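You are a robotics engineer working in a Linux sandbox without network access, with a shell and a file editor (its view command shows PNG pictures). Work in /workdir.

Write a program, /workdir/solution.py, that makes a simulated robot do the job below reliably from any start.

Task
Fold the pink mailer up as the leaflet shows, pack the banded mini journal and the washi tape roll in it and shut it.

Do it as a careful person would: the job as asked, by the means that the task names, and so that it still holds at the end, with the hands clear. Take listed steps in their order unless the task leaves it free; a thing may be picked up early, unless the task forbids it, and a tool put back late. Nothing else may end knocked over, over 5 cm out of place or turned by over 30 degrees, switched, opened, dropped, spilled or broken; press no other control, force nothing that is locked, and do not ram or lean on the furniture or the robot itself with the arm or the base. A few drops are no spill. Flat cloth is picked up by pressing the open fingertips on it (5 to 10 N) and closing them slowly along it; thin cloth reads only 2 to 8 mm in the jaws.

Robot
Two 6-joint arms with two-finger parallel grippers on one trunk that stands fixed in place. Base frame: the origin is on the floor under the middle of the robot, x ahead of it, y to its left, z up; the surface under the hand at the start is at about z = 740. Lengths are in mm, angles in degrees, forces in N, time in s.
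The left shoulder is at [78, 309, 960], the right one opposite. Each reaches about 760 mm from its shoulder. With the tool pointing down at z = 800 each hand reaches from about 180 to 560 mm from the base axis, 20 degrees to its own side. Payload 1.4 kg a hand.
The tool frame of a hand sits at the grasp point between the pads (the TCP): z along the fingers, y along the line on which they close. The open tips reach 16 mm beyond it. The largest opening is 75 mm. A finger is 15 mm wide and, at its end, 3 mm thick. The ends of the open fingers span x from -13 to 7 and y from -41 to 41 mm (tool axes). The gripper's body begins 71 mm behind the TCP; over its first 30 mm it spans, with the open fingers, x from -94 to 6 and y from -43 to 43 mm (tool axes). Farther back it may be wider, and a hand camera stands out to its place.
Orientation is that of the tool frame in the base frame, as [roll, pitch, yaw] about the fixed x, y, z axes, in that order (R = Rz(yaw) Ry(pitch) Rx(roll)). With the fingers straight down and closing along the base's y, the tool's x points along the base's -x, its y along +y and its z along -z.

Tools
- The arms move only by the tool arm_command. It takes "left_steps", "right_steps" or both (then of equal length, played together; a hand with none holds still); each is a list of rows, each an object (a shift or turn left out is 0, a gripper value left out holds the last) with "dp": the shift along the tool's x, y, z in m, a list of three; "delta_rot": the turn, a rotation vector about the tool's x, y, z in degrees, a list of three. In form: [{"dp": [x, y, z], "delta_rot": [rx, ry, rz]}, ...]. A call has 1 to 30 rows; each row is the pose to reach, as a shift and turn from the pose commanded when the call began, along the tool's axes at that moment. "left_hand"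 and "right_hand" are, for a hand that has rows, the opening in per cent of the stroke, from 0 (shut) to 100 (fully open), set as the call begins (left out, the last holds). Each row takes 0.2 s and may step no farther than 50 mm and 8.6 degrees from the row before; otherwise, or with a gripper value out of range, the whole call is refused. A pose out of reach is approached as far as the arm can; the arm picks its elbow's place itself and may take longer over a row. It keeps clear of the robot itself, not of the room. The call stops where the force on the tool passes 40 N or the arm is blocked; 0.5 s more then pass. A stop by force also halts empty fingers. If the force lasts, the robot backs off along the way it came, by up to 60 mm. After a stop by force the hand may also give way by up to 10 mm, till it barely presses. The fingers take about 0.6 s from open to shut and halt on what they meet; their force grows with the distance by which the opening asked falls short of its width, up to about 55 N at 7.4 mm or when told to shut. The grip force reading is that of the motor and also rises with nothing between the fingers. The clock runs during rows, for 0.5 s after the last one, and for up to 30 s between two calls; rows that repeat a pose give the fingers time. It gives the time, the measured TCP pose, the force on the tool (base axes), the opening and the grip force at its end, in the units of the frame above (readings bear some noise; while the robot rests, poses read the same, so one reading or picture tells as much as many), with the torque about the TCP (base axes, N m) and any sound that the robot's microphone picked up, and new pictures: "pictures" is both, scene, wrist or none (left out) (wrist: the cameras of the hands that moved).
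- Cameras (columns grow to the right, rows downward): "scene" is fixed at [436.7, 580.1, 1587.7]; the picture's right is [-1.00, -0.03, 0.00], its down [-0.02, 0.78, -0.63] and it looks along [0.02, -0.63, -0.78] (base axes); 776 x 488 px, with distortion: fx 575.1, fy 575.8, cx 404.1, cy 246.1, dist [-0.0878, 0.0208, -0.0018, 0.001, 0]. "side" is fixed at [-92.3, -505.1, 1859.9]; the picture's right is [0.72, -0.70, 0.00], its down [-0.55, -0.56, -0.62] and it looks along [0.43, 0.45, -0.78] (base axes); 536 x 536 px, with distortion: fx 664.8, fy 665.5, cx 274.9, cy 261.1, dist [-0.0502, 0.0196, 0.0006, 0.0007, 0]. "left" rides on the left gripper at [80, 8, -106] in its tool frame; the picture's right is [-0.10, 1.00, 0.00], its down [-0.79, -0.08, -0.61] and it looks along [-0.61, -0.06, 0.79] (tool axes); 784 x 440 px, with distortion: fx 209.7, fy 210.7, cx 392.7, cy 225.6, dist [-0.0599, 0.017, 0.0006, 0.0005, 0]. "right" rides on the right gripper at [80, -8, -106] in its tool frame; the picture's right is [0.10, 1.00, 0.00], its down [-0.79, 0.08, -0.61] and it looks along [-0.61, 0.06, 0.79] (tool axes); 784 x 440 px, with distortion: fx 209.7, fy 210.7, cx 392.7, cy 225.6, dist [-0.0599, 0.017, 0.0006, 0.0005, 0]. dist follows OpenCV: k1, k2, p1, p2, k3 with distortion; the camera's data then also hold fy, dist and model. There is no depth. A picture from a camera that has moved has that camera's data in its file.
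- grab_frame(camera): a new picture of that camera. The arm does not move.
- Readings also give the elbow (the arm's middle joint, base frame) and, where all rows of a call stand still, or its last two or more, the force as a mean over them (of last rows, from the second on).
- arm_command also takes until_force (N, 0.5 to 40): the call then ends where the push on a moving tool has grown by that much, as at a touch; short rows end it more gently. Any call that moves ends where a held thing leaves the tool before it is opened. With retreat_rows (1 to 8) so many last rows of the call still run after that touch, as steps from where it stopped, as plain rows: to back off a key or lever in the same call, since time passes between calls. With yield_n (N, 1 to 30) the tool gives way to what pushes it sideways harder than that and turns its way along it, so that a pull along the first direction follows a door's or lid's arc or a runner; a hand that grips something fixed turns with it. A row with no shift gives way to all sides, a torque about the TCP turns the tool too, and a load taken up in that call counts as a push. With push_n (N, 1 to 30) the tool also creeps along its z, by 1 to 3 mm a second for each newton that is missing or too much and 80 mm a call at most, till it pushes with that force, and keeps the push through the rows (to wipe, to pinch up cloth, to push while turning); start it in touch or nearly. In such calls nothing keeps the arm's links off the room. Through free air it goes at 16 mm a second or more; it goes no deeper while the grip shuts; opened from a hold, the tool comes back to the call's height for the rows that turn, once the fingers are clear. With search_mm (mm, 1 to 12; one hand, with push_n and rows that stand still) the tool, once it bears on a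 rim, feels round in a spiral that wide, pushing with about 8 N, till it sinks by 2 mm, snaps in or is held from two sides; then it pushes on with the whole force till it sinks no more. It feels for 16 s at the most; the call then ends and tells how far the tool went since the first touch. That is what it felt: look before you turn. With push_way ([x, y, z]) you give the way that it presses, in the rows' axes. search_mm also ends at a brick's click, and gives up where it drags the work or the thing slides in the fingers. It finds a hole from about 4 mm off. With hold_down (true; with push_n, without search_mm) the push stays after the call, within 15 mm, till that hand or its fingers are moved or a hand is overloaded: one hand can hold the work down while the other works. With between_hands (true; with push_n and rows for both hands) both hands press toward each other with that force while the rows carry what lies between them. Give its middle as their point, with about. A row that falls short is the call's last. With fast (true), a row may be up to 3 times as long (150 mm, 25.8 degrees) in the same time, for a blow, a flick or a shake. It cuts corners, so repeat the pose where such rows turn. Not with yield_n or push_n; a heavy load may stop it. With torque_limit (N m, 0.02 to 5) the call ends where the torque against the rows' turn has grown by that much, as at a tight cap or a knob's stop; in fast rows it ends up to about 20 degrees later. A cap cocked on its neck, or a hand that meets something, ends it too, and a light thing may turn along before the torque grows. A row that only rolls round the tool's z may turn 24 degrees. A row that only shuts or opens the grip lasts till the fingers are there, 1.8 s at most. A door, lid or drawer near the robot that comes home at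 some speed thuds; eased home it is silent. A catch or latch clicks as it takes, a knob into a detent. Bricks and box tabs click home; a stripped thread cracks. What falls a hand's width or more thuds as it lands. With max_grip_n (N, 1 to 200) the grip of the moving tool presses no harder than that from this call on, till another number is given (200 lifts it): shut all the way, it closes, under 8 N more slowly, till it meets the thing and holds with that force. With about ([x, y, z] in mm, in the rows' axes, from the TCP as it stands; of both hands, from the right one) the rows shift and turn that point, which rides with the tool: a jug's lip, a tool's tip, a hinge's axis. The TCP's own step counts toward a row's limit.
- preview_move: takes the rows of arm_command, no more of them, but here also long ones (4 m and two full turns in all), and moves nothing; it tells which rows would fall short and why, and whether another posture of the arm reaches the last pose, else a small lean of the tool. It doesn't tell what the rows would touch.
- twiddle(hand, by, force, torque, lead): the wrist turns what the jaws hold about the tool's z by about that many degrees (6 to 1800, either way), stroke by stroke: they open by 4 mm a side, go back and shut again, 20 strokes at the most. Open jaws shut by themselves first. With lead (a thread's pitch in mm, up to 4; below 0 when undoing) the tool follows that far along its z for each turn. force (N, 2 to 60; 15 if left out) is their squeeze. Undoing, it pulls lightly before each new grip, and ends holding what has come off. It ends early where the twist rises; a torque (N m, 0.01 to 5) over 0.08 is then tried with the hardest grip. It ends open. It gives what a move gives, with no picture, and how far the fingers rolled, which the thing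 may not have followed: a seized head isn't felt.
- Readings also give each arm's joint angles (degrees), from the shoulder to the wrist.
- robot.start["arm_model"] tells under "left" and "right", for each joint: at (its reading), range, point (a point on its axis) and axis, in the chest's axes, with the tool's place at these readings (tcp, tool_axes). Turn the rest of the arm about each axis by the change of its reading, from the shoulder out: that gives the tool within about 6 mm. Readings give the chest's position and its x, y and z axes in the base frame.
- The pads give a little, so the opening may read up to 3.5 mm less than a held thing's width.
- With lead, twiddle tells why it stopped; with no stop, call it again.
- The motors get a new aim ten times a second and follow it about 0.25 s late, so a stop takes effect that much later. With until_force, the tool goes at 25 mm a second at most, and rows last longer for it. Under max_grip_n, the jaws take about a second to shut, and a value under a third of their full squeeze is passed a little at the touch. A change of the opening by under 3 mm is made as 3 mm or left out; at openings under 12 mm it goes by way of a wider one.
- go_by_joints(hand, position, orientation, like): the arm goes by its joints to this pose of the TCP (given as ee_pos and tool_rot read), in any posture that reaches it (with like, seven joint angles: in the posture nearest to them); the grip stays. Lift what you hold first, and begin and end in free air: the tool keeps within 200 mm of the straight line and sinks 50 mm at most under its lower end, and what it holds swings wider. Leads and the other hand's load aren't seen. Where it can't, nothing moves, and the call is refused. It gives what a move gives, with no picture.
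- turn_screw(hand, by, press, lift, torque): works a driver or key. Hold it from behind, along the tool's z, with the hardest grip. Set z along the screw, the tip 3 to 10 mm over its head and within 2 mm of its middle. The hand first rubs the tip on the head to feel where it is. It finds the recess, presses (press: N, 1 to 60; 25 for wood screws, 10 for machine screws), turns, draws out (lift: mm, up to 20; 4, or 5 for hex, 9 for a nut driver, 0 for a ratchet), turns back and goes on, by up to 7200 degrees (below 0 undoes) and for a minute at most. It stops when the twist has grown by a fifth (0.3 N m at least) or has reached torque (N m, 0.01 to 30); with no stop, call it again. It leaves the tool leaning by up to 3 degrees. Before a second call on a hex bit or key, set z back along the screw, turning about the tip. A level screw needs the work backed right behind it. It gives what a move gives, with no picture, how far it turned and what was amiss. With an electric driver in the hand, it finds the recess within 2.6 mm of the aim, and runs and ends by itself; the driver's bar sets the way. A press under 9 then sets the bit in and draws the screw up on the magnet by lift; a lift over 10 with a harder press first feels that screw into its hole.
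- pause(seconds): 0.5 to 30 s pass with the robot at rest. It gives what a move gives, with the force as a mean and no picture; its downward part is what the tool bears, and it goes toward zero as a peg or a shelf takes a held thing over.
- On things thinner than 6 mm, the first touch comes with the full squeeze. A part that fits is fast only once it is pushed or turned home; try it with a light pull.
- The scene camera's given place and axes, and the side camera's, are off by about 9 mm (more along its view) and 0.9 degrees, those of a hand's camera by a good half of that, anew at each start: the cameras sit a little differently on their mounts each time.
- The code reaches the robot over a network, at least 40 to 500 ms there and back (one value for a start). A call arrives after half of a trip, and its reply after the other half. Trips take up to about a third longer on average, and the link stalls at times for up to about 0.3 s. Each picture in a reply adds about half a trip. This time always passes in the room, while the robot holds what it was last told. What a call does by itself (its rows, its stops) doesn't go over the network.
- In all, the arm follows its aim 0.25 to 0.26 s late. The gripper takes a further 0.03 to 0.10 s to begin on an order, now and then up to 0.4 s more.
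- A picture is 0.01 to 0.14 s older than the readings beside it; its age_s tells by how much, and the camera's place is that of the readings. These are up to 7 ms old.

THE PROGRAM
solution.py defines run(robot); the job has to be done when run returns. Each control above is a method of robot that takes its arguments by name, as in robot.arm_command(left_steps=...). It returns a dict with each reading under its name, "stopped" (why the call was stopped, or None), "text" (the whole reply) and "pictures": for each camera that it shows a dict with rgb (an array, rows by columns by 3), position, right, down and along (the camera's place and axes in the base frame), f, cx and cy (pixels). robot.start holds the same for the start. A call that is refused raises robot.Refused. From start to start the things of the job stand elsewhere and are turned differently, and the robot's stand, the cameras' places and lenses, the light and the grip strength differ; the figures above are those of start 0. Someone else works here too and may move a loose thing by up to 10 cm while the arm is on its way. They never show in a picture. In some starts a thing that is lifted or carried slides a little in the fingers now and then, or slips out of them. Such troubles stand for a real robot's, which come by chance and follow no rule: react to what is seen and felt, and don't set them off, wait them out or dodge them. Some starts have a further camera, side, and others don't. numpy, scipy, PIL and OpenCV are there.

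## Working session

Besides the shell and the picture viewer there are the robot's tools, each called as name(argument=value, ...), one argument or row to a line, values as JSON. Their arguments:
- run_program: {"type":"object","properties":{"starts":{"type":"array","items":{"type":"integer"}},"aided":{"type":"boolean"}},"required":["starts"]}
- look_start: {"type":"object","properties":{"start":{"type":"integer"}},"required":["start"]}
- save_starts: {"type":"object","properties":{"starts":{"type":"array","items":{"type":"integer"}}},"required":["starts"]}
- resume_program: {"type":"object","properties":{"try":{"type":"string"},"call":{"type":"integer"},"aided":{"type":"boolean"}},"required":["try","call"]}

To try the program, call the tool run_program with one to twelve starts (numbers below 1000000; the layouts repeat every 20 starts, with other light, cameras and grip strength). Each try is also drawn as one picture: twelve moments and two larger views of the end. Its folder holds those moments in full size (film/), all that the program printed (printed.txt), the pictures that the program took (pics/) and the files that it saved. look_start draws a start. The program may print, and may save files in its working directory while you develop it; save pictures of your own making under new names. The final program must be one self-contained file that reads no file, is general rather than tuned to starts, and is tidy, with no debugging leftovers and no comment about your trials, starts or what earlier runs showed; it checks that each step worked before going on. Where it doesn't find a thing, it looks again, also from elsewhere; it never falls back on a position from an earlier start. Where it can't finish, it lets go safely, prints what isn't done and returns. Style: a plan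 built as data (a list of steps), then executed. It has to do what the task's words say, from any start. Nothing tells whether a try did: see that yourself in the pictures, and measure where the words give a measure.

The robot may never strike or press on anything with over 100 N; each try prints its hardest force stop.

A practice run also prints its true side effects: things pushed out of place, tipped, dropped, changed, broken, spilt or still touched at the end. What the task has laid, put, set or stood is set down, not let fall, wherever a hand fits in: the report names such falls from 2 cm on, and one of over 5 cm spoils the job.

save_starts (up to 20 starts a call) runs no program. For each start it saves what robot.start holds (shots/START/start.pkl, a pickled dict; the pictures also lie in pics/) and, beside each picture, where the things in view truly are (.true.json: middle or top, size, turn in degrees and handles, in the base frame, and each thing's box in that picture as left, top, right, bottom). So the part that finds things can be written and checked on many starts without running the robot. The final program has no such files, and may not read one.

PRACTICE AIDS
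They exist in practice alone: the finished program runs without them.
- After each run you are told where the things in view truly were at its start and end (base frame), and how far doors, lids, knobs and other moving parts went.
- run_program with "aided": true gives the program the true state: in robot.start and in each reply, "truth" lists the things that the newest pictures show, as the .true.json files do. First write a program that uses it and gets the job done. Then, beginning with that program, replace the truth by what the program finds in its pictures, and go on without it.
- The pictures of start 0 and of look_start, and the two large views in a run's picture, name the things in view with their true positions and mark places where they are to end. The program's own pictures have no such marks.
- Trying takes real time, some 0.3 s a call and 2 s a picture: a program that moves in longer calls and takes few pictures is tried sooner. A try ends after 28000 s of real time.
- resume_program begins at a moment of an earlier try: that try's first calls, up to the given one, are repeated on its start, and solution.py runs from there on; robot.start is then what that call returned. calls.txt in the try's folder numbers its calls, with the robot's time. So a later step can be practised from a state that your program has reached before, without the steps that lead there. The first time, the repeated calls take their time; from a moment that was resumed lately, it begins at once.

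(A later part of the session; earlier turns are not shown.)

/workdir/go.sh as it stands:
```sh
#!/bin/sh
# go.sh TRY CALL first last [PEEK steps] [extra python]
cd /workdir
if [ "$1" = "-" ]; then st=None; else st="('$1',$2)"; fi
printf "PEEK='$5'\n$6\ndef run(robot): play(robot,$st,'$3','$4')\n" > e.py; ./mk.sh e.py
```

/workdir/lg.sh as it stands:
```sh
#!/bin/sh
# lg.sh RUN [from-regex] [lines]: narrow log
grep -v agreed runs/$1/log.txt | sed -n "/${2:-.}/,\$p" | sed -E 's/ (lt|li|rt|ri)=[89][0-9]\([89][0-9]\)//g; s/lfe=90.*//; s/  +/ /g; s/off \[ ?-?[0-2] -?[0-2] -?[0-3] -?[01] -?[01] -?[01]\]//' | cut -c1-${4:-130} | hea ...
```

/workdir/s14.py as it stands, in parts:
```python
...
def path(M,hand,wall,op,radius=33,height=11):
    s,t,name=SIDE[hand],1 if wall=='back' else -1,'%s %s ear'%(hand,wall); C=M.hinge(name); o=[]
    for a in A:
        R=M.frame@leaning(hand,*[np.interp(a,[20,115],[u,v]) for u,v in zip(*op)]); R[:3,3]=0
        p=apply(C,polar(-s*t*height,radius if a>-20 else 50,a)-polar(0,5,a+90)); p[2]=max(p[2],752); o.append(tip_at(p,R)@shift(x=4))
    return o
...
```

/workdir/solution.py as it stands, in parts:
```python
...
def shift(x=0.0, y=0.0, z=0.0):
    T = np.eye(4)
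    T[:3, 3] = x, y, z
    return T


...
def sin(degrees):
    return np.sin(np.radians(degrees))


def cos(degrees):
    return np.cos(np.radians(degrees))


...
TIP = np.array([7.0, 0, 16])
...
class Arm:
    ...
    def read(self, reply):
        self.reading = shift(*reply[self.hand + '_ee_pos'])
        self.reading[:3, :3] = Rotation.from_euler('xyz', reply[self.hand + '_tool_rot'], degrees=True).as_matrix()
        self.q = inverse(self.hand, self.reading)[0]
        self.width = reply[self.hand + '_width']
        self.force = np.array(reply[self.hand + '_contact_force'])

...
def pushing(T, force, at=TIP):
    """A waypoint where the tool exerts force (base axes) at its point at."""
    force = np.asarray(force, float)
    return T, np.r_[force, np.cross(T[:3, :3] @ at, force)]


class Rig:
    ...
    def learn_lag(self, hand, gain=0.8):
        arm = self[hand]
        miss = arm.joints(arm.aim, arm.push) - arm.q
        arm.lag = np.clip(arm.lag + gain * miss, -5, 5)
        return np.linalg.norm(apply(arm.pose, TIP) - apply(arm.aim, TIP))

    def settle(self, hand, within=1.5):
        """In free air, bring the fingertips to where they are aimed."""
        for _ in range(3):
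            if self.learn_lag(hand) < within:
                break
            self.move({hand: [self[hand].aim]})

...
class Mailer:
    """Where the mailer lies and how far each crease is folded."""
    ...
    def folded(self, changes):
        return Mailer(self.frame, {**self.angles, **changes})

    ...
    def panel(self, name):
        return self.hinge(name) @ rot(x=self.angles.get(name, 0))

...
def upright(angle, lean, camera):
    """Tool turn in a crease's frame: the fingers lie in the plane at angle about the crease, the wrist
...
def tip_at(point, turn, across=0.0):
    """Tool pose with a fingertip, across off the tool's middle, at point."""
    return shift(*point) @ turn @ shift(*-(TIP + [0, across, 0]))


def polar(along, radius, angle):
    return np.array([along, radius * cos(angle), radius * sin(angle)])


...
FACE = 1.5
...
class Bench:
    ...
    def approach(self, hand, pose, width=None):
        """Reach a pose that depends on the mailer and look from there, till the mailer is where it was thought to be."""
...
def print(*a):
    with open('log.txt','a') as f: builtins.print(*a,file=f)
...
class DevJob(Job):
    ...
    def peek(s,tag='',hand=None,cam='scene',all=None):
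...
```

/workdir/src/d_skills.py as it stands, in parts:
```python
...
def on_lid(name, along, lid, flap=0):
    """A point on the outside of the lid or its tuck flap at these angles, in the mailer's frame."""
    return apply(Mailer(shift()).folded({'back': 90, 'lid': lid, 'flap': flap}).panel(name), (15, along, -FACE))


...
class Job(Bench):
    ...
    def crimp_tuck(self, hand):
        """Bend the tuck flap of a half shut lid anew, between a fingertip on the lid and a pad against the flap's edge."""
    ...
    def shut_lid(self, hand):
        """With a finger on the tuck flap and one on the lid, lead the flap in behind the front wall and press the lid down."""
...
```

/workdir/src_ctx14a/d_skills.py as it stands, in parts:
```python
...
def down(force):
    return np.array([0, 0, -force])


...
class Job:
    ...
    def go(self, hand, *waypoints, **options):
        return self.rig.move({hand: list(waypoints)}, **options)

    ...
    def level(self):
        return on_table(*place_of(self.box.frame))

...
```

```bash
cd /workdir && sed -n 1,40p src/d_skills.py; echo ...; sed -n 95,112p src/d_skills.py; echo ...; sed -n 196,268p src/d_skills.py; echo ...; sed -n 640,844p src/d_skills.py; echo OLD; cat src/old_shut.py
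```

```text
# ---------------------------------------------------------------- handling the card

WALL = 57.9
SCOOP_PLACE, SCOOP_PIN = (350, 130, -112), (10, -10, 110, 35, 15)


def flap_grip(side, lean=18, ahead=25, depth=20):
    """A grip on a side's inner wall, ahead of its middle, with the camera to the front."""
    return side + ' inner', tip_at((SIDE[side] * ahead, 56.9 - depth, 0), upright(0, lean, SIDE[side]))


def ear_grip(side, wall, lean, height=32, depth=20):
    """A grip on an ear, from its free end, with the camera toward the wall's foot."""
    top = SIDE[side] * (1 if wall == 'front' else -1)
    return '%s %s ear' % (side, wall), tip_at((top * height, 48 - depth, 0), upright(0, -lean, -top))


def on_lid(name, along, lid, flap=0):
    """A point on the outside of the lid or its tuck flap at these angles, in the mailer's frame."""
    return apply(Mailer(shift()).folded({'back': 90, 'lid': lid, 'flap': flap}).panel(name), (15, along, -FACE))


LID_GRIP = 'lid', tip_at((-55, 78, 0), upright(0, -32, 1))
FRONT_GRIP = 'front', tip_at((40, 35, 0), upright(0, 8, 1))
TUCK_GRIP = 'flap', tip_at((35, 32, 0), upright(0, 40, 1))


# How far each ear is swept and at what height; then, at three angles, the hand's heading, lean and spin.
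EAR_SWEEPS = {
    'right back ear': (146, 12, (20, 115, 165), (95, 40, 30), (42, 42, 42), (-97, -80, -85)),
    'right front ear': (137, 12, (20, 115, 165), (78, 80, 105), (44, 42, 35), (0, -35, -75)),
    'left back ear': (146, 30, (0, 75, 145), (103, 50, 26), (32, 44, 47), (-102, -78, -78)),
    'left front ear': (142, 30, (0, 75, 145), (1, 29, 73), (20, 48, 57), (-91, -33, -45))}

WING_SWEEPS = {'right': ((98, 59, 62), (62, 42, 52), (-115, -122, -128)), 'left': ((102, 62, 46), (37, 45, 48), (-101, -116, -113))}


class FlapEdge:
...
ITEMS = {'tape': Item(['tape'], 42, range(0, 360, 15), [0], 5, 10, 32, sky_blue, 70),
         'journal': Item(['cover', 'back cover'], 53, (0, 180), range(-18, 19, 6), 23, 35, -26, plain, 1600)}

# For a wall: the stances on the way to its ear, the lean and skew of the bite, the stance of the twist and those after it.
TWISTS = {'back': ([(360, 220, -98, 35)], 20, 18, (357, 130, -98, 5, -7, 86), [(360, 220, -98, 35)]),
          'front': ([(378, 222, -80, 0, 0, 15), (376, 225, -62, -33)], 40, 8, (340, 115, -101, 20, 5, 115), [(375, 205, -90, 0, 0, 30), (375, 205, -90)])}


class Job(Bench):
    def insist(self, hand, way, within=2):
        """Press on till the fingertips are as far along way as they are aimed."""
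        arm = self.rig[hand]
        for _ in range(8):
            if (apply(arm.aim, TIP) - apply(arm.pose, TIP)) @ way < within:
                return
            self.go(hand, arm.pushed(way))

    def scoop_merit(self):
...
        self.check_grips()

    def check_grips(self):
        for hand in self.grips:
            require(self.rig[hand].width > 1, 'the card slipped out of the %s hand' % hand)

    def bite(self, hand, name, grip, width, skew=0, run_up=45):
        """Come in along a panel, or askew to it, and close the jaws on it."""
        def poses():
            bitten = self.box.folded({name: self.box.angles[name] + skew})
            T = bitten.panel(name) @ grip
            return bitten, T, shift(*self.box.panel(name)[:3, 2] * -37 * sin(skew)) @ T

        self.approach(hand, lambda: back_off(poses()[2], run_up), width)
        bitten, T, opened = poses()
        self.go(hand, back_off(opened, run_up))
        self.rig.settle(hand)
        self.go(hand, opened, speed=50)
        self.peek('in', hand)  #dev
        self.go(hand, opened, T, width=0, max_grip_n=200, dwell=3, speed=40)
        self.box, self.grips[hand] = bitten, (name, grip)
        self.peek('bitten', hand)  #dev
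        require(self.rig[hand].width > 1, 'the %s hand missed the %s' % (hand, name))

    def let_go(self, hand):
        T, (width, distance) = self.rig[hand].aim, (40, 70) if self.grips[hand][0] == 'lid' else (30, 45)
        self.go(hand, T, T, back_off(T, distance), width=width, speed=70)
        del self.grips[hand]

    def pin(self, hand, point, turn, force, brace=(0, 0)):
        """Hold the mailer down with the shut fingers."""
        def pose(height):
            return self.level() @ shift(z=height) @ tip_at(point, turn)

        self.approach(hand, lambda: back_off(pose(45), 38), 0)
        self.go(hand, pose(45), pose(10), speed=70)
        self.rig.settle(hand, 1.5)
        self.go(hand, pose(-2), self.bearing_down(hand, pose(0), force, brace), speed=14)
        self.pins.add(hand)
        self.peek('pinned', hand)  #dev

    def bearing_down(self, hand, T, force, brace=(0, 0)):
        """A waypoint that presses down; far out, where the arm is soft, it leans outward a little."""
        outward = T[:3, 3] - [60, -300 * SIDE[hand], T[2, 3]]
        for slant in np.arange(0, 0.21, 0.04):
            push = self.level()[:3, :3] @ (*brace, -force) + outward / np.linalg.norm(outward) * slant * force
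            trail = np.linalg.norm(gap(T, self.rig[hand].order(*pushing(T, push)))[:3])
            if trail < TRAIL:
                break
        return pushing(T, push * min(1, TRAIL / trail))

    def unpin(self, hand):
        T = self.rig[hand].aim
        self.go(hand, shift(z=3) @ T, back_off(shift(z=25) @ T, 45), speed=70)
        self.pins.discard(hand)

    def pin_floor(self, hand, x, y, heading, lean=35, force=17):
        self.pin(hand, (x, y, CARD), leaning(hand, heading, lean), force, (-3 * SIDE[hand], 0))

    def pin_wall(self, hand):
        """Hold the mailer down with one fingertip on top of a side wall; the other, against the wall's outside, keeps it there."""
        def jaws(out, up):
            return SideFlap(Mailer(self.level()), hand).jaws((out - 5.2, WALL + FACE + up), 42, 10, ahead=5)[0]

        self.approach(hand, lambda: back_off(jaws(12, 30), 38), 10)
        self.go(hand, jaws(12, 30), jaws(9, 3.5), speed=70)
        self.rig.settle(hand, 1)
        self.pins.add(hand)
        for waypoints in ([jaws(-2.5, 3.5), pushing(jaws(-2.5, -1), down(4))], [self.bearing_down(hand, jaws(-1, 0), 15, (-2.5 * SIDE[hand], 0))]):
            self.go(hand, *waypoints, speed=14)
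            self.peek('pinned', hand)  #dev
            require(self.rig[hand].pose[2, 3] > jaws(0, -6)[2, 3], 'the %s fingers slid off the wall' % hand)

...
        self.rig.settle(hand, 1)
        carry(over(-1), over(-1), speed=14)
        self.peek('down', hand)  #dev
        self.taken = None
        self.go(hand, over(0), width=item.width + 7, dwell=3)
        self.go(hand, over(75), shift(z=15) @ back_off(over(75), 30), speed=60)
        require(self.packed(name), 'the %s is not to be seen in the mailer' % name)

    def check_item(self, name):
        require(abs(self.rig['right'].width - ITEMS[name].width) < 3.5, 'the %s is not fast in the hand' % name)

    def packed(self, name):
        """Whether the item is seen to lie in the mailer."""
        grid = apply(self.level(), np.mgrid[-72:73:2, -44:45:2, 19:20][..., 0].transpose(1, 2, 0))
        area = 4 * np.sum(evidence(self.eyes.views(), ITEMS[name].colour, grid, self.box, inside=True) > 0)
        print('  packed?', name, area)  #dev
        return area > ITEMS[name].area

    def pin_contents(self, hand, *turn):
        self.pin(hand, (-12, -10, CARD + 16), leaning(hand, *turn), 15)

    def fold_wing(self, hand, goal=158):
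        """Sweep a wing round, nearly onto the lid, with the shut fingers; the upright lid comes along a little."""
        s, name, arm, rest = SIDE[hand], hand + ' wing', self.rig[hand], self.box.angles['lid']

        def finger(angle, radius=40, force=0):
            C = self.box.folded({'lid': np.interp(angle, (-25, 40, 70, 120), (rest, 12, 11, 3)) if force or angle < 0 else 3}).hinge(name)
            turn = rot(z=place_of(self.box.frame)[2]) @ leaning(hand, *[np.interp(angle, (0, 80, 155), row) for row in WING_SWEEPS[hand]])
            point = apply(C, polar(-s * 48, radius, angle) - polar(0, 5, angle + 90))
            return pushing(self.swung(hand, tip_at(point, turn) @ shift(x=4)), C[:3, :3] @ polar(0, force, angle + 90))

        self.approach(hand, lambda: self.swung(hand, back_off(finger(-25, 45)[0], 25)), 0)
        self.go(hand, finger(-25, 45), speed=60)
        self.rig.settle(hand, 2)
        free = arm.lag.copy()
        for angle in (0, 20, 40, 55, 70, 88, 110, 135, goal - 10, goal):
            self.go(hand, finger(angle, force=2), speed=60)
            self.peek('wing %d' % angle, hand, 'scene side', all=['back', 'lid', name])  #dev
            require(self.rig.learn_lag(hand, 0.6) < 20, 'the %s is caught' % name)
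        self.rig.wait(22)
        arm.lag = free
        self.go(hand, *[finger(a) for a in (135, 115, 95, 75)], finger(65, 50), back_off(finger(65, 55)[0], 40), speed=70)
        self.box = self.box.folded({name: 90, 'lid': 3})

    def bend_tuck(self, hand, goal=122):
        """Bend the tuck flap in the jaws as far as the wrist turns, and then on with one finger."""
        (name, grip), arm = TUCK_GRIP, self.rig[hand]

        def finger(angle, width, force):
            P = self.box.folded({'lid': 2, name: angle}).panel(name)
            turn = self.box.hinge(name) @ upright(np.interp(angle, (80, 130), (74, 66)), 40, 1)
            turn[:3, 3] = 0
            drag = (60 - force * (32 + 100 * cos(angle))) / (100 * sin(angle)) if force else 0
            return pushing(tip_at(apply(P, (35, 32, -1.5)), turn, -width / 2), P[:3, :3] @ (0, drag, force), TIP - [0, width / 2, 0])

        if self.box.angles['lid'] > 18:
            return self.crimp_tuck(hand)
        self.bite(hand, name, grip, 40, min(18, 70 - self.box.angles[name]), 32)
        for angle, force in ((25, 4), (50, 3.5), (78, 2.5)):
            self.box = self.box.folded({name: max(angle, self.box.angles[name])})
            T = self.box.panel(name) @ grip
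            self.go(hand, pushing(T, self.box.panel('lid')[:3, 2] * -force, apply(inv(T), self.box.panel(name)[:3, 3])), speed=50)
            self.peek('tuck', hand)  #dev
        self.grips.pop(hand)
        for angle, width, force in ((80, 3, 4), (84, 9, 6), (90, 16, 6), (98, 26, 5.5), (goal, 28, 5)):
            self.go(hand, finger(angle, width, force), width=width, speed=40)
            self.peek('tuck %d' % angle, hand, all=['lid', 'flap'])  #dev
        self.insist(hand, self.box.folded({name: goal}).panel(name)[:3, 2])
        self.peek('bent', hand, all=['lid', 'flap'])  #dev
        self.rig.wait(4)
        self.go(hand, finger(90, 28, 3), finger(60, 28, 0), back_off(finger(52, 28, 0)[0], 50), speed=50)
        self.box = self.box.folded({name: 70})

    def crimp_tuck(self, hand):
        """Bend the tuck flap of a half shut lid anew, between a fingertip on the lid and a pad against the flap's edge."""
        def jaws(lid, flap, up=0, width=None):
            rear = on_lid('lid', 78, lid)
            _, y, z = rear - on_lid('flap', 51.5, lid, flap)
            width = width or np.sqrt(y * y + z * z - 13 ** 2)
            turn = upright(90 + np.degrees(np.arctan2(z, y) + np.arcsin(13 / np.hypot(y, z))), 46, 1)
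            return self.level() @ shift(z=up) @ tip_at(rear, turn, -width / 2), width

        self.approach(hand, lambda: jaws(self.box.angles['lid'], self.box.angles['flap'], 32, STROKE)[0], STROKE)
        lid, flap = self.box.angles['lid'], self.box.angles['flap']
        self.go(hand, jaws(lid, flap, 8, STROKE)[0], speed=40)
        self.rig.settle(hand, 1)
        self.go(hand, jaws(max(lid, 50), flap, 0, STROKE)[0], speed=30, dwell=1)
        self.peek('lean', hand, all=['lid', 'flap'])  #dev
        for angles in ((52, max(flap, 58)), (50, 72), (46, 86), (40, 100), (34, 112), (28, 124), (24, 134)):
            pose, width = jaws(*angles)
            self.go(hand, pose, width=width, max_grip_n=20, speed=30, dwell=2)
            self.peek('crimp %s %.0f' % (angles, width), hand, all=['lid', 'flap'])  #dev
        self.rig.wait(10)
        self.go(hand, jaws(36, 85, 0, STROKE)[0], width=STROKE, max_grip_n=200, speed=40, dwell=1)
        self.go(hand, jaws(36, 85, 40, STROKE)[0], speed=50)
        self.box = self.box.folded({'lid': 40, 'flap': 76})
        self.look(hand)

    def shut_lid(self, hand):
        """With a finger on the tuck flap and one on the lid, lead the flap in behind the front wall and press the lid down."""
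        if self.box.angles['lid'] > 18 and self.box.angles['flap'] < 66:
            self.crimp_tuck(hand)
        arm, rest = self.rig[hand], self.box.angles

        def jaws(point, tilt, across, force):
            return pushing(self.level() @ tip_at(point, upright(90 + tilt, 46, 1), across), self.level()[:3, :3] @ force, TIP + [0, across, 0])

        def astride(lid, flap, force, off=0):
            """A lid that has been shut before gives no resistance, so the flap is then pushed toward the lid's crease."""
            slack, lid = rest['lid'] > max(lid, 18), max(lid, rest['lid'])
            tilt, point = max(-12, lid + flap / 2 - 90), on_lid('flap', 35, lid, flap)
            width = min(48, (35 * sin(flap) + 1.5 * (1 - cos(flap))) / cos(lid - tilt)) + 5 * (slack and flap < 100)
            push = (force + 1.5) * unit(on_lid('lid', 0, 0) - point) if slack else down(force)
            return jaws(point + (0, 0, off), tilt, width / 2, push), width

        def on_top(lid, tilt, width, force, off=0):
            return jaws(on_lid('lid', 67, lid) + (0, 0, off), tilt, -width / 2, down(force))

        (ready, _), width = astride(rest['lid'], rest['flap'], 0, 25)
        self.reach(hand, ready, width)
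        self.look(hand)
        self.go(hand, astride(rest['lid'], rest['flap'], 0, 8)[0], speed=40)
        self.rig.settle(hand, 1)
        free = arm.lag.copy()
        for row in ((6, 70, 2), (9, 80, 3.5), (13, 90, 4.5), (20, 99, 5), (30, 106, 5), (42, 112, 4.5), (52, 115, 4), (60, 116, 4), (67, 115, 4)):
            if row[1] > rest['flap']:
                pose, width = astride(*row)
                self.go(hand, pose, width=width, max_grip_n=200, speed=35)
                self.rig.learn_lag(hand, 0.6)
                self.peek('tuck %s' % (row,), hand, all=['lid', 'flap'])  #dev
        for row in ((69, 27, 44, 3), (72, 12, 56, 4), (84, 0, 62, 5)):
            self.go(hand, on_top(*row), width=row[2], speed=25)
            self.peek('down %d' % row[0], hand, all=['lid', 'flap'])  #dev
        arm.lag = free
        self.go(hand, on_top(92, 0, 62, 10), speed=14, dwell=2)
        self.peek('down', hand, all=['lid', 'flap'])  #dev
        self.rig.wait(20)
        self.box = self.box.folded({'lid': 90, 'flap': 90})
        self.go(hand, on_top(90, 0, 62, 0), on_top(90, 0, 62, 0, 50), speed=40)
        self.peek('shut', hand, all=['lid', 'flap'])  #dev

    def press_lid(self, hand):
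        """Press the lid home near its front edge."""
        self.pin(hand, (10, -28, WALL + CARD), leaning(hand, 60, 30), 12)
        self.rig.wait(15)
        proud = apply(inv(self.level()) @ self.rig[hand].pose, TIP)[2] - WALL - CARD
        print('  proud %.1f' % proud)  #dev
        self.unpin(hand)
        self.box = self.box.folded({'lid': 90, 'flap': 90})
        require(proud < 7, 'something keeps the lid from shutting')

    def wait_clear(self):
        self.rig.wait(20)

    def change_hold(self, hold):
        """End the present hold, park the free hands and take up the new one."""
        old, self.hold = self.hold, hold
        if old and old[1] in self.grips:
            self.let_go(old[1])
        elif old and old[1] in self.pins:
            self.unpin(old[1])
        for hand in HANDS:
            if hand not in self.grips and not (hold and hand == hold[1]):
                self.park(hand)
        if hold:
            if old:
                self.look()
            hold[0](self, *hold[1:])

    def withdraw(self, hand):
        """Stop pressing, open the jaws a little if they hold something, and draw the fingers out."""
        arm = self.rig[hand]
        arm.lag, T = 0.3 * arm.lag, arm.pose
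        if hand not in self.grips and self.clear(hand):
            return
        self.go(hand, T, speed=60)
        self.go(hand, T, width=min(STROKE, arm.width + 15 * (arm.width > 1)), max_grip_n=200, dwell=2)
        self.draw_back(hand)
        self.grips.pop(hand, None)
        self.pins.discard(hand)

    def regroup(self):
        """After trouble: put down what is held, take both hands away and look."""
        if self.taken is not None and self.rig['right'].width > 10:
            self.reach('right', shift(z=35) @ self.taken)
            self.go('right', shift(z=10) @ self.taken, speed=60)
            self.go('right', self.taken, speed=14)
            self.withdraw('right')
        self.taken = None
        for hand in [hand for hand in self.grips if self.rig[hand].width <= 1 or hand == 'right']:
            self.withdraw(hand)
        if self.grips:
            with suppress(Trouble):
                self.look()
            place = place_of(self.box.frame) if self.pins or self.grips['left'][0] != 'left inner' else (368, 205, -93)
            with suppress(Trouble):
                self.bring(self.stand(self.box, *place), speed=60)
        for hand in sorted(HANDS, key=lambda hand: hand in self.pins):
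            self.withdraw(hand)
        self.hold = None
        if self.eyes.calibrated:
            with suppress(Trouble):
                self.look()
            self.change_hold(None)
            self.look()
OLD
    def shut_lid(self, hand, x=15, lean=46):
        """With a finger on the tuck flap and one on the lid, lead the flap in behind the front wall and press the lid down."""
        if self.box.angles['lid'] > 18:
            self.bend_tuck(hand)
            self.look()
        arm, rest = self.rig[hand], self.box.angles

        def jaws(point, tilt, across, force):
            T = self.level() @ tip_at(point, rot(x=90) @ upright(tilt, lean, 1), across)
            return pushing(T, down(force))

        def on(name, along, lid, flap=0):
            return apply(Mailer(shift(), rest).folded({'lid': lid, 'flap': flap}).panel(name), (x, along, -1.5))

        def astride(lid, flap, force, off=0):
            tilt = max(-12, lid + flap / 2 - 90)
            width = min(48, (35 * sin(flap) + 1.5 * (1 - cos(flap))) / cos(lid - tilt))
            return jaws(on('flap', 35, lid, flap) + (0, 0, off), tilt, width / 2, force), width

        (ready, _), width = astride(rest['lid'], rest['flap'], 0, 25)
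        self.reach(hand, ready, width)
        self.look(hand)
        self.go(hand, astride(rest['lid'], rest['flap'], 0, 8)[0], speed=40)
        self.rig.settle(hand, 1)
        free = arm.lag.copy()
        for lid, *row in ((6, 70, 2), (9, 80, 3.5), (13, 90, 4.5), (20, 99, 5), (30, 106, 5), (42, 112, 4.5), (52, 115, 4), (60, 116, 4), (67, 115, 4)):
            pose, width = astride(max(lid, rest['lid']), *row)
            self.go(hand, pose, width=width, max_grip_n=200, speed=35)
            self.rig.learn_lag(hand, 0.6)
            self.peek('tuck %s' % ((lid, *row),), hand, all=['lid', 'flap'])  #dev
        for lid, tilt, width, force in ((69, 27, 44, 3), (72, 12, 56, 4), (84, 0, 62, 5)):
            self.go(hand, jaws(on('lid', 67, lid), tilt, -width / 2, force), width=width, speed=25)
            self.peek('down %d' % lid, hand, all=['lid', 'flap'])  #dev
        arm.lag = free
        self.go(hand, jaws(on('lid', 67, 92), 0, -31, 10), speed=14, dwell=2)
        self.peek('down', hand, all=['lid', 'flap'])  #dev
        self.rig.wait(20)
        self.box = self.box.folded({'lid': 90, 'flap': 90})
        self.go(hand, jaws(on('lid', 67, 90), 0, -31, 0), jaws(on('lid', 67, 90) + (0, 0, 50), 0, -31, 0), speed=40)
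        self.peek('shut', hand, all=['lid', 'flap'])  #dev
```

```bash
cd /workdir && ls runs | tail -8; ./lg.sh 130_start46 'crimp \(24' 40 170; echo; ./lg.sh 126_start46 'MARK 727' 24 170;  echo; ./lg.sh 126_start45 'MARK.*bend' 20 170
```

```text
126_start41
126_start43
126_start45
126_start46
127_start46
128_start46
129_start46
130_start46

MARK 727 bend t=978 [416 91 -90 0 0 -1] front=89 back=91 flap=57 
 732 look 4 front  
 738 tuck (6, 70, 2) lid=8 flap=69  | err [ 1.9 3.5 -0.3] F [-2.7 5.2 1.2] w 35.1
 740 tuck (9, 80, 3.5) lid=9 flap=85  | err [ 2.1 -0.9 -2.1] F [-0.6 1.5 2.9] w 38.4
 742 tuck (13, 90, 4.5) lid=12 flap=95  | err [ 1.9 -0.2 -1. ] F [-1.6 3.2 3.6] w 41.4
 744 tuck (20, 99, 5) lid=16 flap=103  | err [1.9 2.9 2.9] F [ 3.1 -5.4 2.3] w 41.7
 746 tuck (30, 106, 5) lid=25 flap=108  | err [0.8 2.9 5.5] F [0.7 1.9 5.8] w 45.0
 748 tuck (42, 112, 4.5) lid=44 flap=111  | err [ 0.5 -3.4 0.2] F [-0.5 1.4 4.8] w 41.4
749 STOP stopped in row 2 (right hand): the held thing left the tool; the comma
 754 tuck (52, 115, 4) lid=66 flap=92 off [-6 3 -3 0 0 0] | err [-3.9 -8.5 -8.5] F [-1.2 2.4 1.5] w 40.2
 756 tuck (60, 116, 4) lid=74 flap=83 off [-3 5 -3 0 0 0] | err [ 1.3 -7.8 -8.3] F [-1.7 0.8 2.1] w 39.6
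 758 tuck (67, 115, 4) lid=78 flap=78 off [-2 8 -3 0 0 1] | err [ 2.5 -7.4 -5.7] F [-0.8 0.3 4.3] w 39.6
 760 down 69 lid=78 flap=70 off [-2 8 -3 0 0 1] | err [ 3.2 -0.8 -5.6] F [ 1.9 -3.7 1.4] w 43.8
 762 down 72 lid=72 flap=60 off [-2 10 -3 0 0 1] | err [2.2 8.2 1.8] F [-0.6 1. -0.1] w 55.8
 764 down 84 lid=84 flap=60 off [-2 10 -3 0 0 1] | err [ 1.8 12.4 0.1] F [ 2.1 -3.2 2.4] w 61.8
 766 down lid=86 flap=47 off [-2 10 -3 0 0 1] | err [-1.2 12.9 7.1] F [-0. 0.6 10.3] w 61.8
 769 shut lid=56 flap=47 off [-2 10 -3 0 0 1] | err [-1.4 2.3 0.1] F [-1.7 1.4 -2. ] w 61.8
 773 look 6 rw flap=47(51)  
shut: not folded far enough: lid
MARK 773 TROUBLE shut t=1034 [427 91 -88 0 0 1] front=91 back=93 lid=53 flap=51 
 780 look 5 rw  
 route lack -3 [ -0.1 55. 74. 147.3] [118.9 144.7 136. 163.3]
 786 look 4 rw 
MARK 786 regrouped t=1048 [427 92 -89 0 0 -1] front=92 back=92 lid=52 flap=49 

MARK 887 bend t=1425 [398 95 -89 0 0 -2] front=89 back=90 lid=-2 flap=76 
 892 look 5 lfe off [-3 -2 -2 0 0 0] 
 898 tuck (6, 70, 2) lid=4 flap=87 off [-3 -2 -2 0 0 0] | err [ 2.9 0.5 -7.2] F [-2.3 5.5 2.5] w 35.2
 900 tuck (9, 80, 3.5) lid=6 flap=98 off [-3 -2 -2 0 0 1] | err [ 3.7 0.3 -6.6] F [-2.7 5.4 2.5] w 38.2
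 902 tuck (13, 90, 4.5) lid=8 flap=105 off [-3 -2 -2 0 0 0] | err [ 2.9 0.5 -4.8] F [-1.1 2.3 2.7] w 41.5
 904 tuck (20, 99, 5) lid=11 flap=112  | err [2.2 4.1 0.5] F [ 4.5 -1.7 3.1] w 41.5
 906 tuck (30, 106, 5) lid=18 flap=118  | err [1.4 5.1 3.4] F [-1.4 5. 2.7] w 44.5
 908 tuck (42, 112, 4.5) lid=33 flap=123 off [-2 -3 -2 0 0 0] | err [1.3 3. 4. ] F [0.1 3.8 4.7] w 40.0
 910 tuck (52, 115, 4) lid=50 flap=121 off [-2 -3 -2 0 0 0] | err [ 1.2 -2.7 -1.1] F [-0.5 2.2 4.8] w 40.0
 912 tuck (60, 116, 4) lid=62 flap=119 off [-2 -3 -2 0 0 0] | err [ 1.5 -4.4 -3.4] F [1.1 2.2 3.7] w 40.0
 914 tuck (67, 115, 4) lid=69 flap=118 off [-2 -3 -2 0 0 0] | err [ 1.4 -3.8 -3.3] F [1.8 0.4 4.7] w 40.2
 916 down 69 lid=71 flap=109 off [-2 -3 -2 0 0 0] | err [ 1. -0.9 -3.2] F [-0.3 3.2 0.6] w 43.0
 918 down 72 lid=64 flap=104 off [-2 -4 -2 0 0 0] | err [-0.3 6.6 3. ] F [ 4.1 -2.2 3.3] w 56.0
 920 down 84 lid=85 flap=94 off [-2 -4 -2 0 0 0] | err [-2.5 -0.4 -1.4] F [ 3. -3.7 3. ] w 62.0
 922 down lid=92 flap=88 off [-2 -4 -2 0 0 0] | err [ 0.2 -2.4 0.6] F [ 0.2 -3.1 10.5] w 61.8
 925 shut lid=92 flap=88 off [-2 -4 -2 0 0 0] | err [ 1.9 0.2 -5.7] F [ 0.5 -0. -1. ] w 62.0
 929 look 9 flap lid=91(87) flap=88(83) off [-3 -2 -1 0 0 0] 
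MARK 929 shut t=1489 [397 93 -90 0 -1 -2] front=90 back=94 lid=87 flap=83 
 937 look 3 flap 
 940 pinned | err [ 0.5 -0.3 -2.3] F [ 2.3 -1.8 12.8] w 0.0sed: -e expression #1, char 12: Unmatched ( or \(
```

```bash
cd /workdir && ./lg.sh 130_start46 'crimp .24' 22 150; echo; for d in runs/12[3-6]_start*; do echo $d $(grep -h 'tuck (42\|tuck (52\|tuck (60\|MARK.* bend' $d/log.txt | sed 's/.*lid=\([-0-9]*\) flap=\([0-9]*\).*/\1\/\2/; s/MARK \([0-9]*\).*flap=/M\1 f/' | tr '\n' ' '); done
```

```text
 828 crimp (24, 134) 39 lid=36 flap=125 off [1 3 0 0 0 0] | err [-0.6 -4.9 -2.4] F [ 2.1 -1. 1.3] w 51.6
 835 look 3 rfe  
 840 look 3 rw rw=91(95) 
 844 tuck (9, 80, 3.5) lid=46 flap=100 | err [ 2.3 14.4 -1.1] F [ 0.3 -5.4 1.2] w 52.8
 846 tuck (13, 90, 4.5) lid=51 flap=106 | err [ 2. 8.6 -5. ] F [-2.1 0.9 2. ] w 52.8
 848 tuck (20, 99, 5) lid=51 flap=107 | err [ 1.9 5.8 -1.2] F [-1.9 -0.3 1.6] w 52.8
 850 tuck (30, 106, 5) lid=52 flap=107 off [-1 4 -1 0 0 3] | err [2.6 7. 0.1] F [-1.1 -0.6 1.5] w 45.0
 852 tuck (42, 112, 4.5) lid=54 flap=104 off [-1 5 -1 0 0 4] | err [ 2.7 1.9 -1.4] F [-0.8 0.1 1.2] w 42.3
 854 tuck (52, 115, 4) lid=81 flap=74 off [-2 5 -1 0 0 4] | err [ 6.7 -30.3 -22.2] F [-1.9 3.8 0.3] w 39.3
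 856 tuck (60, 116, 4) lid=79 flap=74 off [-2 5 -1 0 0 4] | err [ 4.5 -16.3 -14.9] F [-2.2 2.2 -0.4] w 39.3
 858 tuck (67, 115, 4) lid=78 flap=76 off [-2 5 0 0 0 4] | err [ 2.1 -10.9 -7.1] F [ 1.4 -0.5 0.6] w 39.3
 860 down 69 lid=75 flap=76 off [-2 5 -1 0 0 4] | err [-0.3 -2.3 -3.1] F [ 0.5 -2. -0.3] w 44.4
 862 down 72 lid=70 flap=74 off [-1 5 -1 0 0 4] | err [-2.3 3.7 3.6] F [ 3.2 -3.6 1.3] w 56.4
 864 down 84 lid=82 flap=73 off [-2 5 -1 0 0 4] | err [-1.8 6.4 2.3] F [ 2.8 -4.8 2.4] w 62.4
 866 down lid=86 flap=55 off [-2 5 -1 0 0 4] | err [-1.3 7.9 6.2] F [ 0.3 -0.2 11.1] w 62.4
 869 shut lid=59 flap=60 off [-1 5 -1 0 0 4] | err [ 0.8 -0.2 -7. ] F [ 1. -0.3 -2.7] w 62.4
 873 look 4 rw rw=91(97)  
shut: not folded far enough: lid
MARK 873 TROUBLE shut t=1144 [436 89 -84 0 0 -1] front=92 back=92 lid=58 flap=61 
 883 look 5 rw rw=91(96)  
 889 look 4 rw rw=91(96)  

runs/123_start31
runs/124_start21
runs/124_start24 4/53 3/55 2/58 14/131 15/138 19/142 18/135 20/136 23/140 20/132 21/136 23/139 23/129 23/134 22/138
runs/124_start26 3/64 32/123 46/118 57/114 62/80 71/80 76/82 64/66 74/71 80/75 65/66 74/71 80/74 64/67 73/72 80/75
runs/124_start27 4/77 31/124 43/124 54/122 60/77 68/79 73/84 63/65 73/68 80/70 62/65 72/70 78/74
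runs/124_start32 5/69 37/116 48/116 57/116
runs/124_start33 3/73 34/118 48/119 57/118
runs/124_start34 5/78 34/121 43/127 52/128
runs/124_start35
runs/125_start27
runs/126_start36 M870 f64 lfe=90 lbe=90 lw=89 lo=90 lt=93 li=86 rfe=90 rbe=90 rw=92 ro=90 rt=93 ri=86 32/120 53/118 63/116
runs/126_start37
runs/126_start38 -3/77 36/122 49/121 58/118
runs/126_start39
runs/126_start41 -2/78 35/118 56/115 64/114
runs/126_start43 M732 f60 lfe=90 lbe=90 lw=89 lo=90 lt=93 li=86 rfe=90 rbe=90 rw=90 ro=90 rt=93 ri=86 35/120 56/114 65/113
runs/126_start45 -2/76 33/123 50/121 62/119
runs/126_start46 M727 f57 lfe=90 lbe=90 lw=90 lo=90 lt=93 li=86 rfe=90 rbe=90 rw=90 ro=90 rt=93 ri=86 44/111 66/92 74/83 52/49 52/49 52/49 52/49
```

```bash
cd /workdir && cat p1.py && python3 - <<'E'
import re
s=open('src/d_skills.py').read()
a=s.index("    def shut_lid(self, hand):"); b=s.index("        for row in ((69, 27, 44, 3)")
new='''    def shut_lid(self, hand, along=38):
        """Lead the tuck flap in behind the front wall with one fingertip, and press the lid down with the other."""
        if self.box.angles['lid'] > 18 and self.box.angles['flap'] < 66:
            self.crimp_tuck(hand)
        arm = self.rig[hand]

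        def jaws(point, tilt, across, force):
            return pushing(self.level() @ tip_at(point, upright(90 + tilt, 46, 1), across), self.level()[:3, :3] @ force, TIP + [0, across, 0])

        def on_flap(lid, flap, off=0):
            """The fingertip balances the spring of both creases; the other finger follows a little way behind the lid."""
            rest = self.box.angles
            lid = max(lid, rest['lid'])
            tilt = max(-12, lid + flap / 2 - 90)
            width = min(54, (along * sin(flap) + FACE * (1 - cos(flap))) / cos(lid - tilt)) + 7
            press = SPRING * np.clip(flap - rest['flap'], 0, 58) / along
            drag = (SPRING * min(lid - rest['lid'], 10 + lid / 2) - press * (along + 100 * cos(flap))) / (100 * sin(flap))
            inward = polar(0, 1, 180 + 90 + lid + flap) * (1, 1, 1)
            inward = -polar(0, 1, lid + flap)
            force = press * inward + drag * polar(0, 1, 90 + lid + flap)
            return jaws(on_lid('flap', along, lid, flap) - off * inward, tilt, width / 2, force), width

        def on_top(lid, tilt, width, force, off=0):
            return jaws(on_lid('lid', 67, lid) + (0, 0, off), tilt, -width / 2, down(force))

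        self.approach(hand, lambda: shift(z=18) @ on_flap(0, self.box.angles['flap'], 10)[0][0], on_flap(0, self.box.angles['flap'])[1])
        self.go(hand, on_flap(0, self.box.angles['flap'], 7)[0], speed=40)
        self.rig.settle(hand, 1)
        free = arm.lag.copy()
        for row in ((4, 72), (6, 84), (8, 96), (12, 107), (20, 115), (32, 120), (44, 122), (54, 122), (61, 122), (67, 120)):
            if row[1] > self.box.angles['flap']:
                pose, width = on_flap(*row)
                self.go(hand, pose, width=width, max_grip_n=200, speed=35)
                self.peek('tuck %s' % (row,), hand, all=['lid', 'flap'])  #dev
                self.rig.learn_lag(hand, 0.6)
'''.replace("            inward = polar(0, 1, 180 + 90 + lid + flap) * (1, 1, 1)\n","")
s=s[:a]+new+s[b:]
s=s.replace("WALL = 57.9\n","WALL = 57.9\nSPRING = 2.9\n")
s=s.replace("((69, 27, 44, 3), (72, 12, 56, 4), (84, 0, 62, 5))","((70, 27, 50, 3), (74, 12, 58, 4), (84, 0, 62, 5))")
open('src/d_skills.py','w').write(s)
E
grep -n "FACE =" src/*.py; grep -n "def unit" src/*.py; ./go.sh 126_start46 727 shut press "shut" "CHEAT=False;ATTEMPTS=1"; python3 - <<'E'
import sys; sys.path.insert(0,'/workdir')
from solution import *
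M=Mailer(shift()).folded({'back':90,'lid':50,'flap':110}); P=M.panel('flap'); print(P[:3,2], -polar(0,1,160), P[:3,1], polar(0,1,250))
builtins.print(P[:3,2], -polar(0,1,160), P[:3,1], polar(0,1,250))
E
```

```text
import re
def sub(f,a,b,n=1):
    s=open('src/%s.py'%f).read(); assert s.count(a)>=1,(f,a); assert n==0 or s.count(a)==n,(f,a,s.count(a)); open('src/%s.py'%f,'w').write(s.replace(a,b))
src/c_vision.py:6:FACE = 1.5
src/c_vision.py:52:def unit(v):
[ 0.   0.9 -0.3] [-0.   0.9 -0.3] [ 0.  -0.3 -0.9] [ 0.  -0.3 -0.9]
```

resume_program(
  try="126_start46",
  call=727,
  aided=true,
)

```text
start 46: the program ran to its end; ended at 1081 s after 87 calls; force stops 0; side effects: none; picture: runs/131_start46/film.png
truly, at the start (base frame, mm): pink mailer middle [235.0, 214.0, 741.0], turned -99.0 degrees; banded mini journal middle [289.0, -144.0, 752.0], turned 150.0 degrees; pink mailer inside top [239.0, 214.0, 743.0], turned -99.0 degrees; washi tape roll middle [342.0, -66.0, 752.0], turned -34.0 degrees; pink mailer left back ear middle [329.0, 309.0, 741.0], turned to 0.0 degrees (shut 90.0, open 0.0); pink mailer left outer wall middle [253.0, 331.0, 741.0], turned to -0.0 degrees (shut 90.0, open 0.0); pink mailer left wall top middle [257.0, 363.0, 741.0], turned to -0.0 degrees (shut 90.0, open 0.0); pink mailer left inner wall middle [262.0, 394.0, 741.0], turned to -0.0 degrees (shut 90.0, open 0.0); pink mailer left lid wing middle [408.0, 288.0, 741.0], turned to 0.0 degrees (shut 90.0, open 0.0); pink mailer back wall middle [315.0, 202.0, 741.0], turned to -0.0 degrees (shut 90.0, open 0.0); pink mailer left front ear middle [173.0, 332.0, 741.0], turned to -0.0 degrees (shut 90.0, open 0.0); pink mailer lid middle [393.0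, 191.0, 741.0], turned to -0.0 degrees (shut 90.0, open 0.0); pink mailer front wall middle [156.0, 226.0, 741.0], turned to 0.0 degrees (shut 90.0, open 0.0); pink mailer tuck flap middle [467.0, 179.0, 741.0], turned to -0.0 degrees (shut 90.0, open 0.0); pink mailer right back ear middle [297.0, 96.0, 741.0], turned to 0.0 degrees (shut 90.0, open 0.0); order board middle [311.0, -111.0, 742.0], turned 146.0 degrees
truly, at the end (base frame, mm): pink mailer middle [393.0, 89.0, 741.0], turned -102.0 degrees; banded mini journal middle [399.0, 116.0, 751.0], turned 80.0 degrees; pink mailer inside top [397.0, 88.0, 743.0], turned -102.0 degrees; washi tape roll middle [366.0, 62.0, 751.0], turned -89.0 degrees; pink mailer right lid wing middle [395.0, 11.0, 843.0], turned to 91.2 degrees (shut 90.0, open 0.0); pink mailer left lid wing middle [427.0, 161.0, 843.0], turned to 88.9 degrees (shut 90.0, open 0.0); pink mailer right wall top middle [375.0, 6.0, 799.0], turned to 92.1 degrees (shut 90.0, open 0.0); pink mailer left wall top middle [411.0, 173.0, 799.0], turned to 93.8 degrees (shut 90.0, open 0.0); pink mailer right outer wall middle [375.0, 3.0, 771.0], turned to 89.5 degrees (shut 90.0, open 0.0); pink mailer left front ear middle [383.0, 179.0, 769.0], turned to 89.4 degrees (shut 90.0, open 0.0); order board middle [311.0, -111.0, 742.0], turned 146.0 degrees; pink mailer right inner wall middle [376.0, 10.0, 771.0], turned to 87.2 degrees (shut 90.0, open 0.0); pink mailer left outer wall middle [412.0, 176.0, 771.0], turned to 89.5 degrees (shut 90.0, open 0.0); pink mailer left inner wall middle [410.0, 169.0, 771.0], turned to 85.5 degrees (shut 90.0, open 0.0); pink mailer tuck flap middle [395.0, 89.0, 901.0], turned to 66.2 degrees (shut 90.0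, open 0.0); pink mailer lid middle [431.0, 81.0, 848.0], turned to 13.2 degrees (shut 90.0, open 0.0)
truly, parts that move: pink mailer left back ear turns from 90 (shut) to 0 (open) degrees: 0 at the start, -20.2 to 145.9 on the way, 89.4 at the end; pink mailer left outer wall turns from 90 (shut) to 0 (open) degrees: -0 at the start, -5.9 to 90.4 on the way, 89.5 at the end; pink mailer left wall top turns from 90 (shut) to 0 (open) degrees: -0 at the start, -0 to 99 on the way, 93.8 at the end; pink mailer left inner wall turns from 90 (shut) to 0 (open) degrees: -0 at the start, -0 to 110.9 on the way, 85.5 at the end; pink mailer left lid wing turns from 90 (shut) to 0 (open) degrees: 0 at the start, -0.4 to 148.9 on the way, 88.9 at the end; pink mailer back wall turns from 90 (shut) to 0 (open) degrees: -0 at the start, -0.5 to 91.3 on the way, 90.7 at the end; pink mailer left front ear turns from 90 (shut) to 0 (open) degrees: -0 at the start, -19 to 141.3 on the way, 89.4 at the end; pink mailer lid turns from 90 (shut) to 0 (open) degrees: -0 at the start, -13.1 to 36.3 on the way, 13.2 at the end
LEFT shut ['shut'] 0 cheats 0 clicks 84s
```

```bash
cd /workdir && ./lg.sh 131_start46 '.' 30 170
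```

```text
 734 look 2 lid  
 739 look 2 ro 
 745 pinned | err [-1.1 -0.6 1.3] F [-0.1 -1.1 5.6] w 10.2
 747 pinned | err [ 1.3 -0.3 -0.5] F [-0.6 0.1 14.2] w 10.8
 752 look 3 lfe  
 758 tuck (4, 72) lid=6 flap=60  | err [0.4 7. 1.3] F [ 2.2 -3.6 -0.4] w 45.3
 760 tuck (6, 84) lid=10 flap=70  | err [-1.2 6.5 4. ] F [-3.9 8.6 3. ] w 48.3
 762 tuck (8, 96) lid=12 flap=87  | err [-1.8 4.8 5.2] F [-1.7 2.7 5.8] w 48.3
 764 tuck (12, 107) lid=10 flap=108  | err [0.6 3.1 3.9] F [ 1.2 -3.1 3.6] w 48.3
 766 tuck (20, 115) lid=10 flap=124  | err [ 1.7 2.8 -3.1] F [0.1 0.6 3.6] w 48.3
 768 tuck (32, 120) lid=4 flap=120  | err [ 2.1 16.2 -3.9] F [-0.7 2.6 0.1] w 46.5
 770 tuck (44, 122) lid=14 flap=121 off [ 1 -5 -2 0 0 -2] | err [ 3.1 13.9 1.6] F [-2.8 4.5 0.3] w 46.2
 772 tuck (54, 122) lid=24 flap=120 off [ 1 -8 -2 0 0 -3] | err [ 3.6 10.4 5.7] F [-4.2 7.2 -0. ] w 46.2
 774 tuck (61, 122) lid=31 flap=120 off [ 2 -9 -2 0 0 -4] | err [3.5 8. 7.4] F [1.4 1.9 1.3] w 46.2
 776 tuck (67, 120) lid=36 flap=120 off [ 2 -10 -2 0 0 -4] | err [3.2 6.8 9.7] F [1. 2.3 3.2] w 46.2
777 STOP ('stopped in row 5 (right hand): the arm was blocked; the commanded pose is now the measured one', [403.1, 71.9, 850.2], [0.3, -0.9, 0.3], [48.5, 28.5, 0.0, 121.
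 781 down 70 lid=27 flap=110 off [ 3 -12 -1 0 0 -8] | err [0.8 1.2 0.4] F [-0.1 1.6 -0.2] w 50.1
 783 down 74 lid=27 flap=67 off [ 3 -13 -2 0 0 -8] | err [ 2.3 20.4 18.8] F [ 5.9 1.1 10.7] w 59.7
 785 down 84 lid=19 flap=69 off [ 2 -13 -2 0 0 -8] | err [ 1.4 28.9 28.7] F [12.5 -0. 14.4] w 63.6
 787 down lid=20 flap=70 off [ 2 -13 -2 0 0 -8] | err [ 0.8 34.8 39.6] F [ 9.6 -3.1 21.8] w 63.6
 790 shut lid=12 flap=67 off [ 2 -24 -2 0 0 -14] | err [ 5.9 25.8 -4.5] F [-0.9 3.7 -3.7] w 62.7
 794 look 3 front  JUMP [-23.6 -2.1 -13.4] 
shut: not folded far enough: lid
MARK 794 TROUBLE shut t=1058 [ 393 87 -103 0 0 0] front=91 back=91 lid=13 flap=67 
795 STOP stopped in row 3 (right hand): the held thing left the tool; the comma
 808 look 3 ro  
 814 look 2 li 
```

```bash
cd /workdir && python3 - <<'E'
s=open('src/d_skills.py').read()
a=s.index("    def shut_lid(self, hand"); b=s.index("        for row in ((70, 27, 50, 3)")
new='''    def shut_lid(self, hand):
        """With a fingertip on the tuck flap and one on the lid, lead the flap in behind the front wall and press the lid down."""
        if self.box.angles['lid'] > 18 and self.box.angles['flap'] < 66:
            self.crimp_tuck(hand)
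        arm = self.rig[hand]

        def jaws(point, tilt, across, force):
            return pushing(self.level() @ tip_at(point, upright(90 + tilt, 46, 1), across), self.level()[:3, :3] @ force, TIP + [0, across, 0])

        def astride(lid, flap, off=0):
            """The fingers balance the spring of both creases; that of a lid which has been shut before is weak."""
            rest = self.box.angles
            spring = 12 if rest['lid'] < 18 else 3.5
            on_flap = 0 if off else min(5, 1 + (flap - rest['flap']) / 10)
            closing = on_flap * (35 + 100 * cos(flap))
            lid = max(lid, rest['lid'] + max(0, closing) / spring)
            behind = max(0, min(170, spring * (lid - rest['lid'])) - closing) / 65
            tilt = max(-12, lid + flap / 2 - 90)
            width = (35 * sin(flap) + FACE * (1 - cos(flap))) / cos(lid - tilt) + np.clip((112 - flap) / 3, 0, 8)
            point = on_lid('flap', 35, lid, flap) + polar(0, off, lid + flap)
            return jaws(point, tilt, width / 2, -polar(0, on_flap, lid + flap) - polar(0, behind, lid)), width

        def on_top(lid, tilt, width, force, off=0):
            return jaws(on_lid('lid', 67, lid) + (0, 0, off), tilt, -width / 2, down(force))

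        def ready(off=8):
            return astride(-90, self.box.angles['flap'], off)

        self.approach(hand, lambda: shift(z=20) @ ready()[0][0], ready()[1])
        self.go(hand, ready()[0], speed=40)
        self.rig.settle(hand, 1)
        free = arm.lag.copy()
        for row in ((0, 72), (0, 84), (10, 96), (13, 106), (20, 114), (32, 119), (44, 120), (54, 120), (61, 120), (67, 119)):
            if row[1] > self.box.angles['flap']:
                pose, width = astride(*row)
                self.go(hand, pose, width=width, max_grip_n=200, speed=35)
                self.peek('tuck %s' % (row,), hand, all=['lid', 'flap'])  #dev
                self.rig.learn_lag(hand, 0.6)
'''
s=s[:a]+new+s[b:]
s=s.replace("WALL = 57.9\nSPRING = 2.9\n","WALL = 57.9\n")
s=s.replace("((70, 27, 50, 3), (74, 12, 58, 4), (84, 0, 62, 5))","((69, 27, 44, 3), (72, 12, 56, 4), (84, 0, 62, 5))")
open('src/d_skills.py','w').write(s)
E
./go.sh 126_start46 727 shut press "shut" "CHEAT=False;ATTEMPTS=1"
```

```text
(no output)
```

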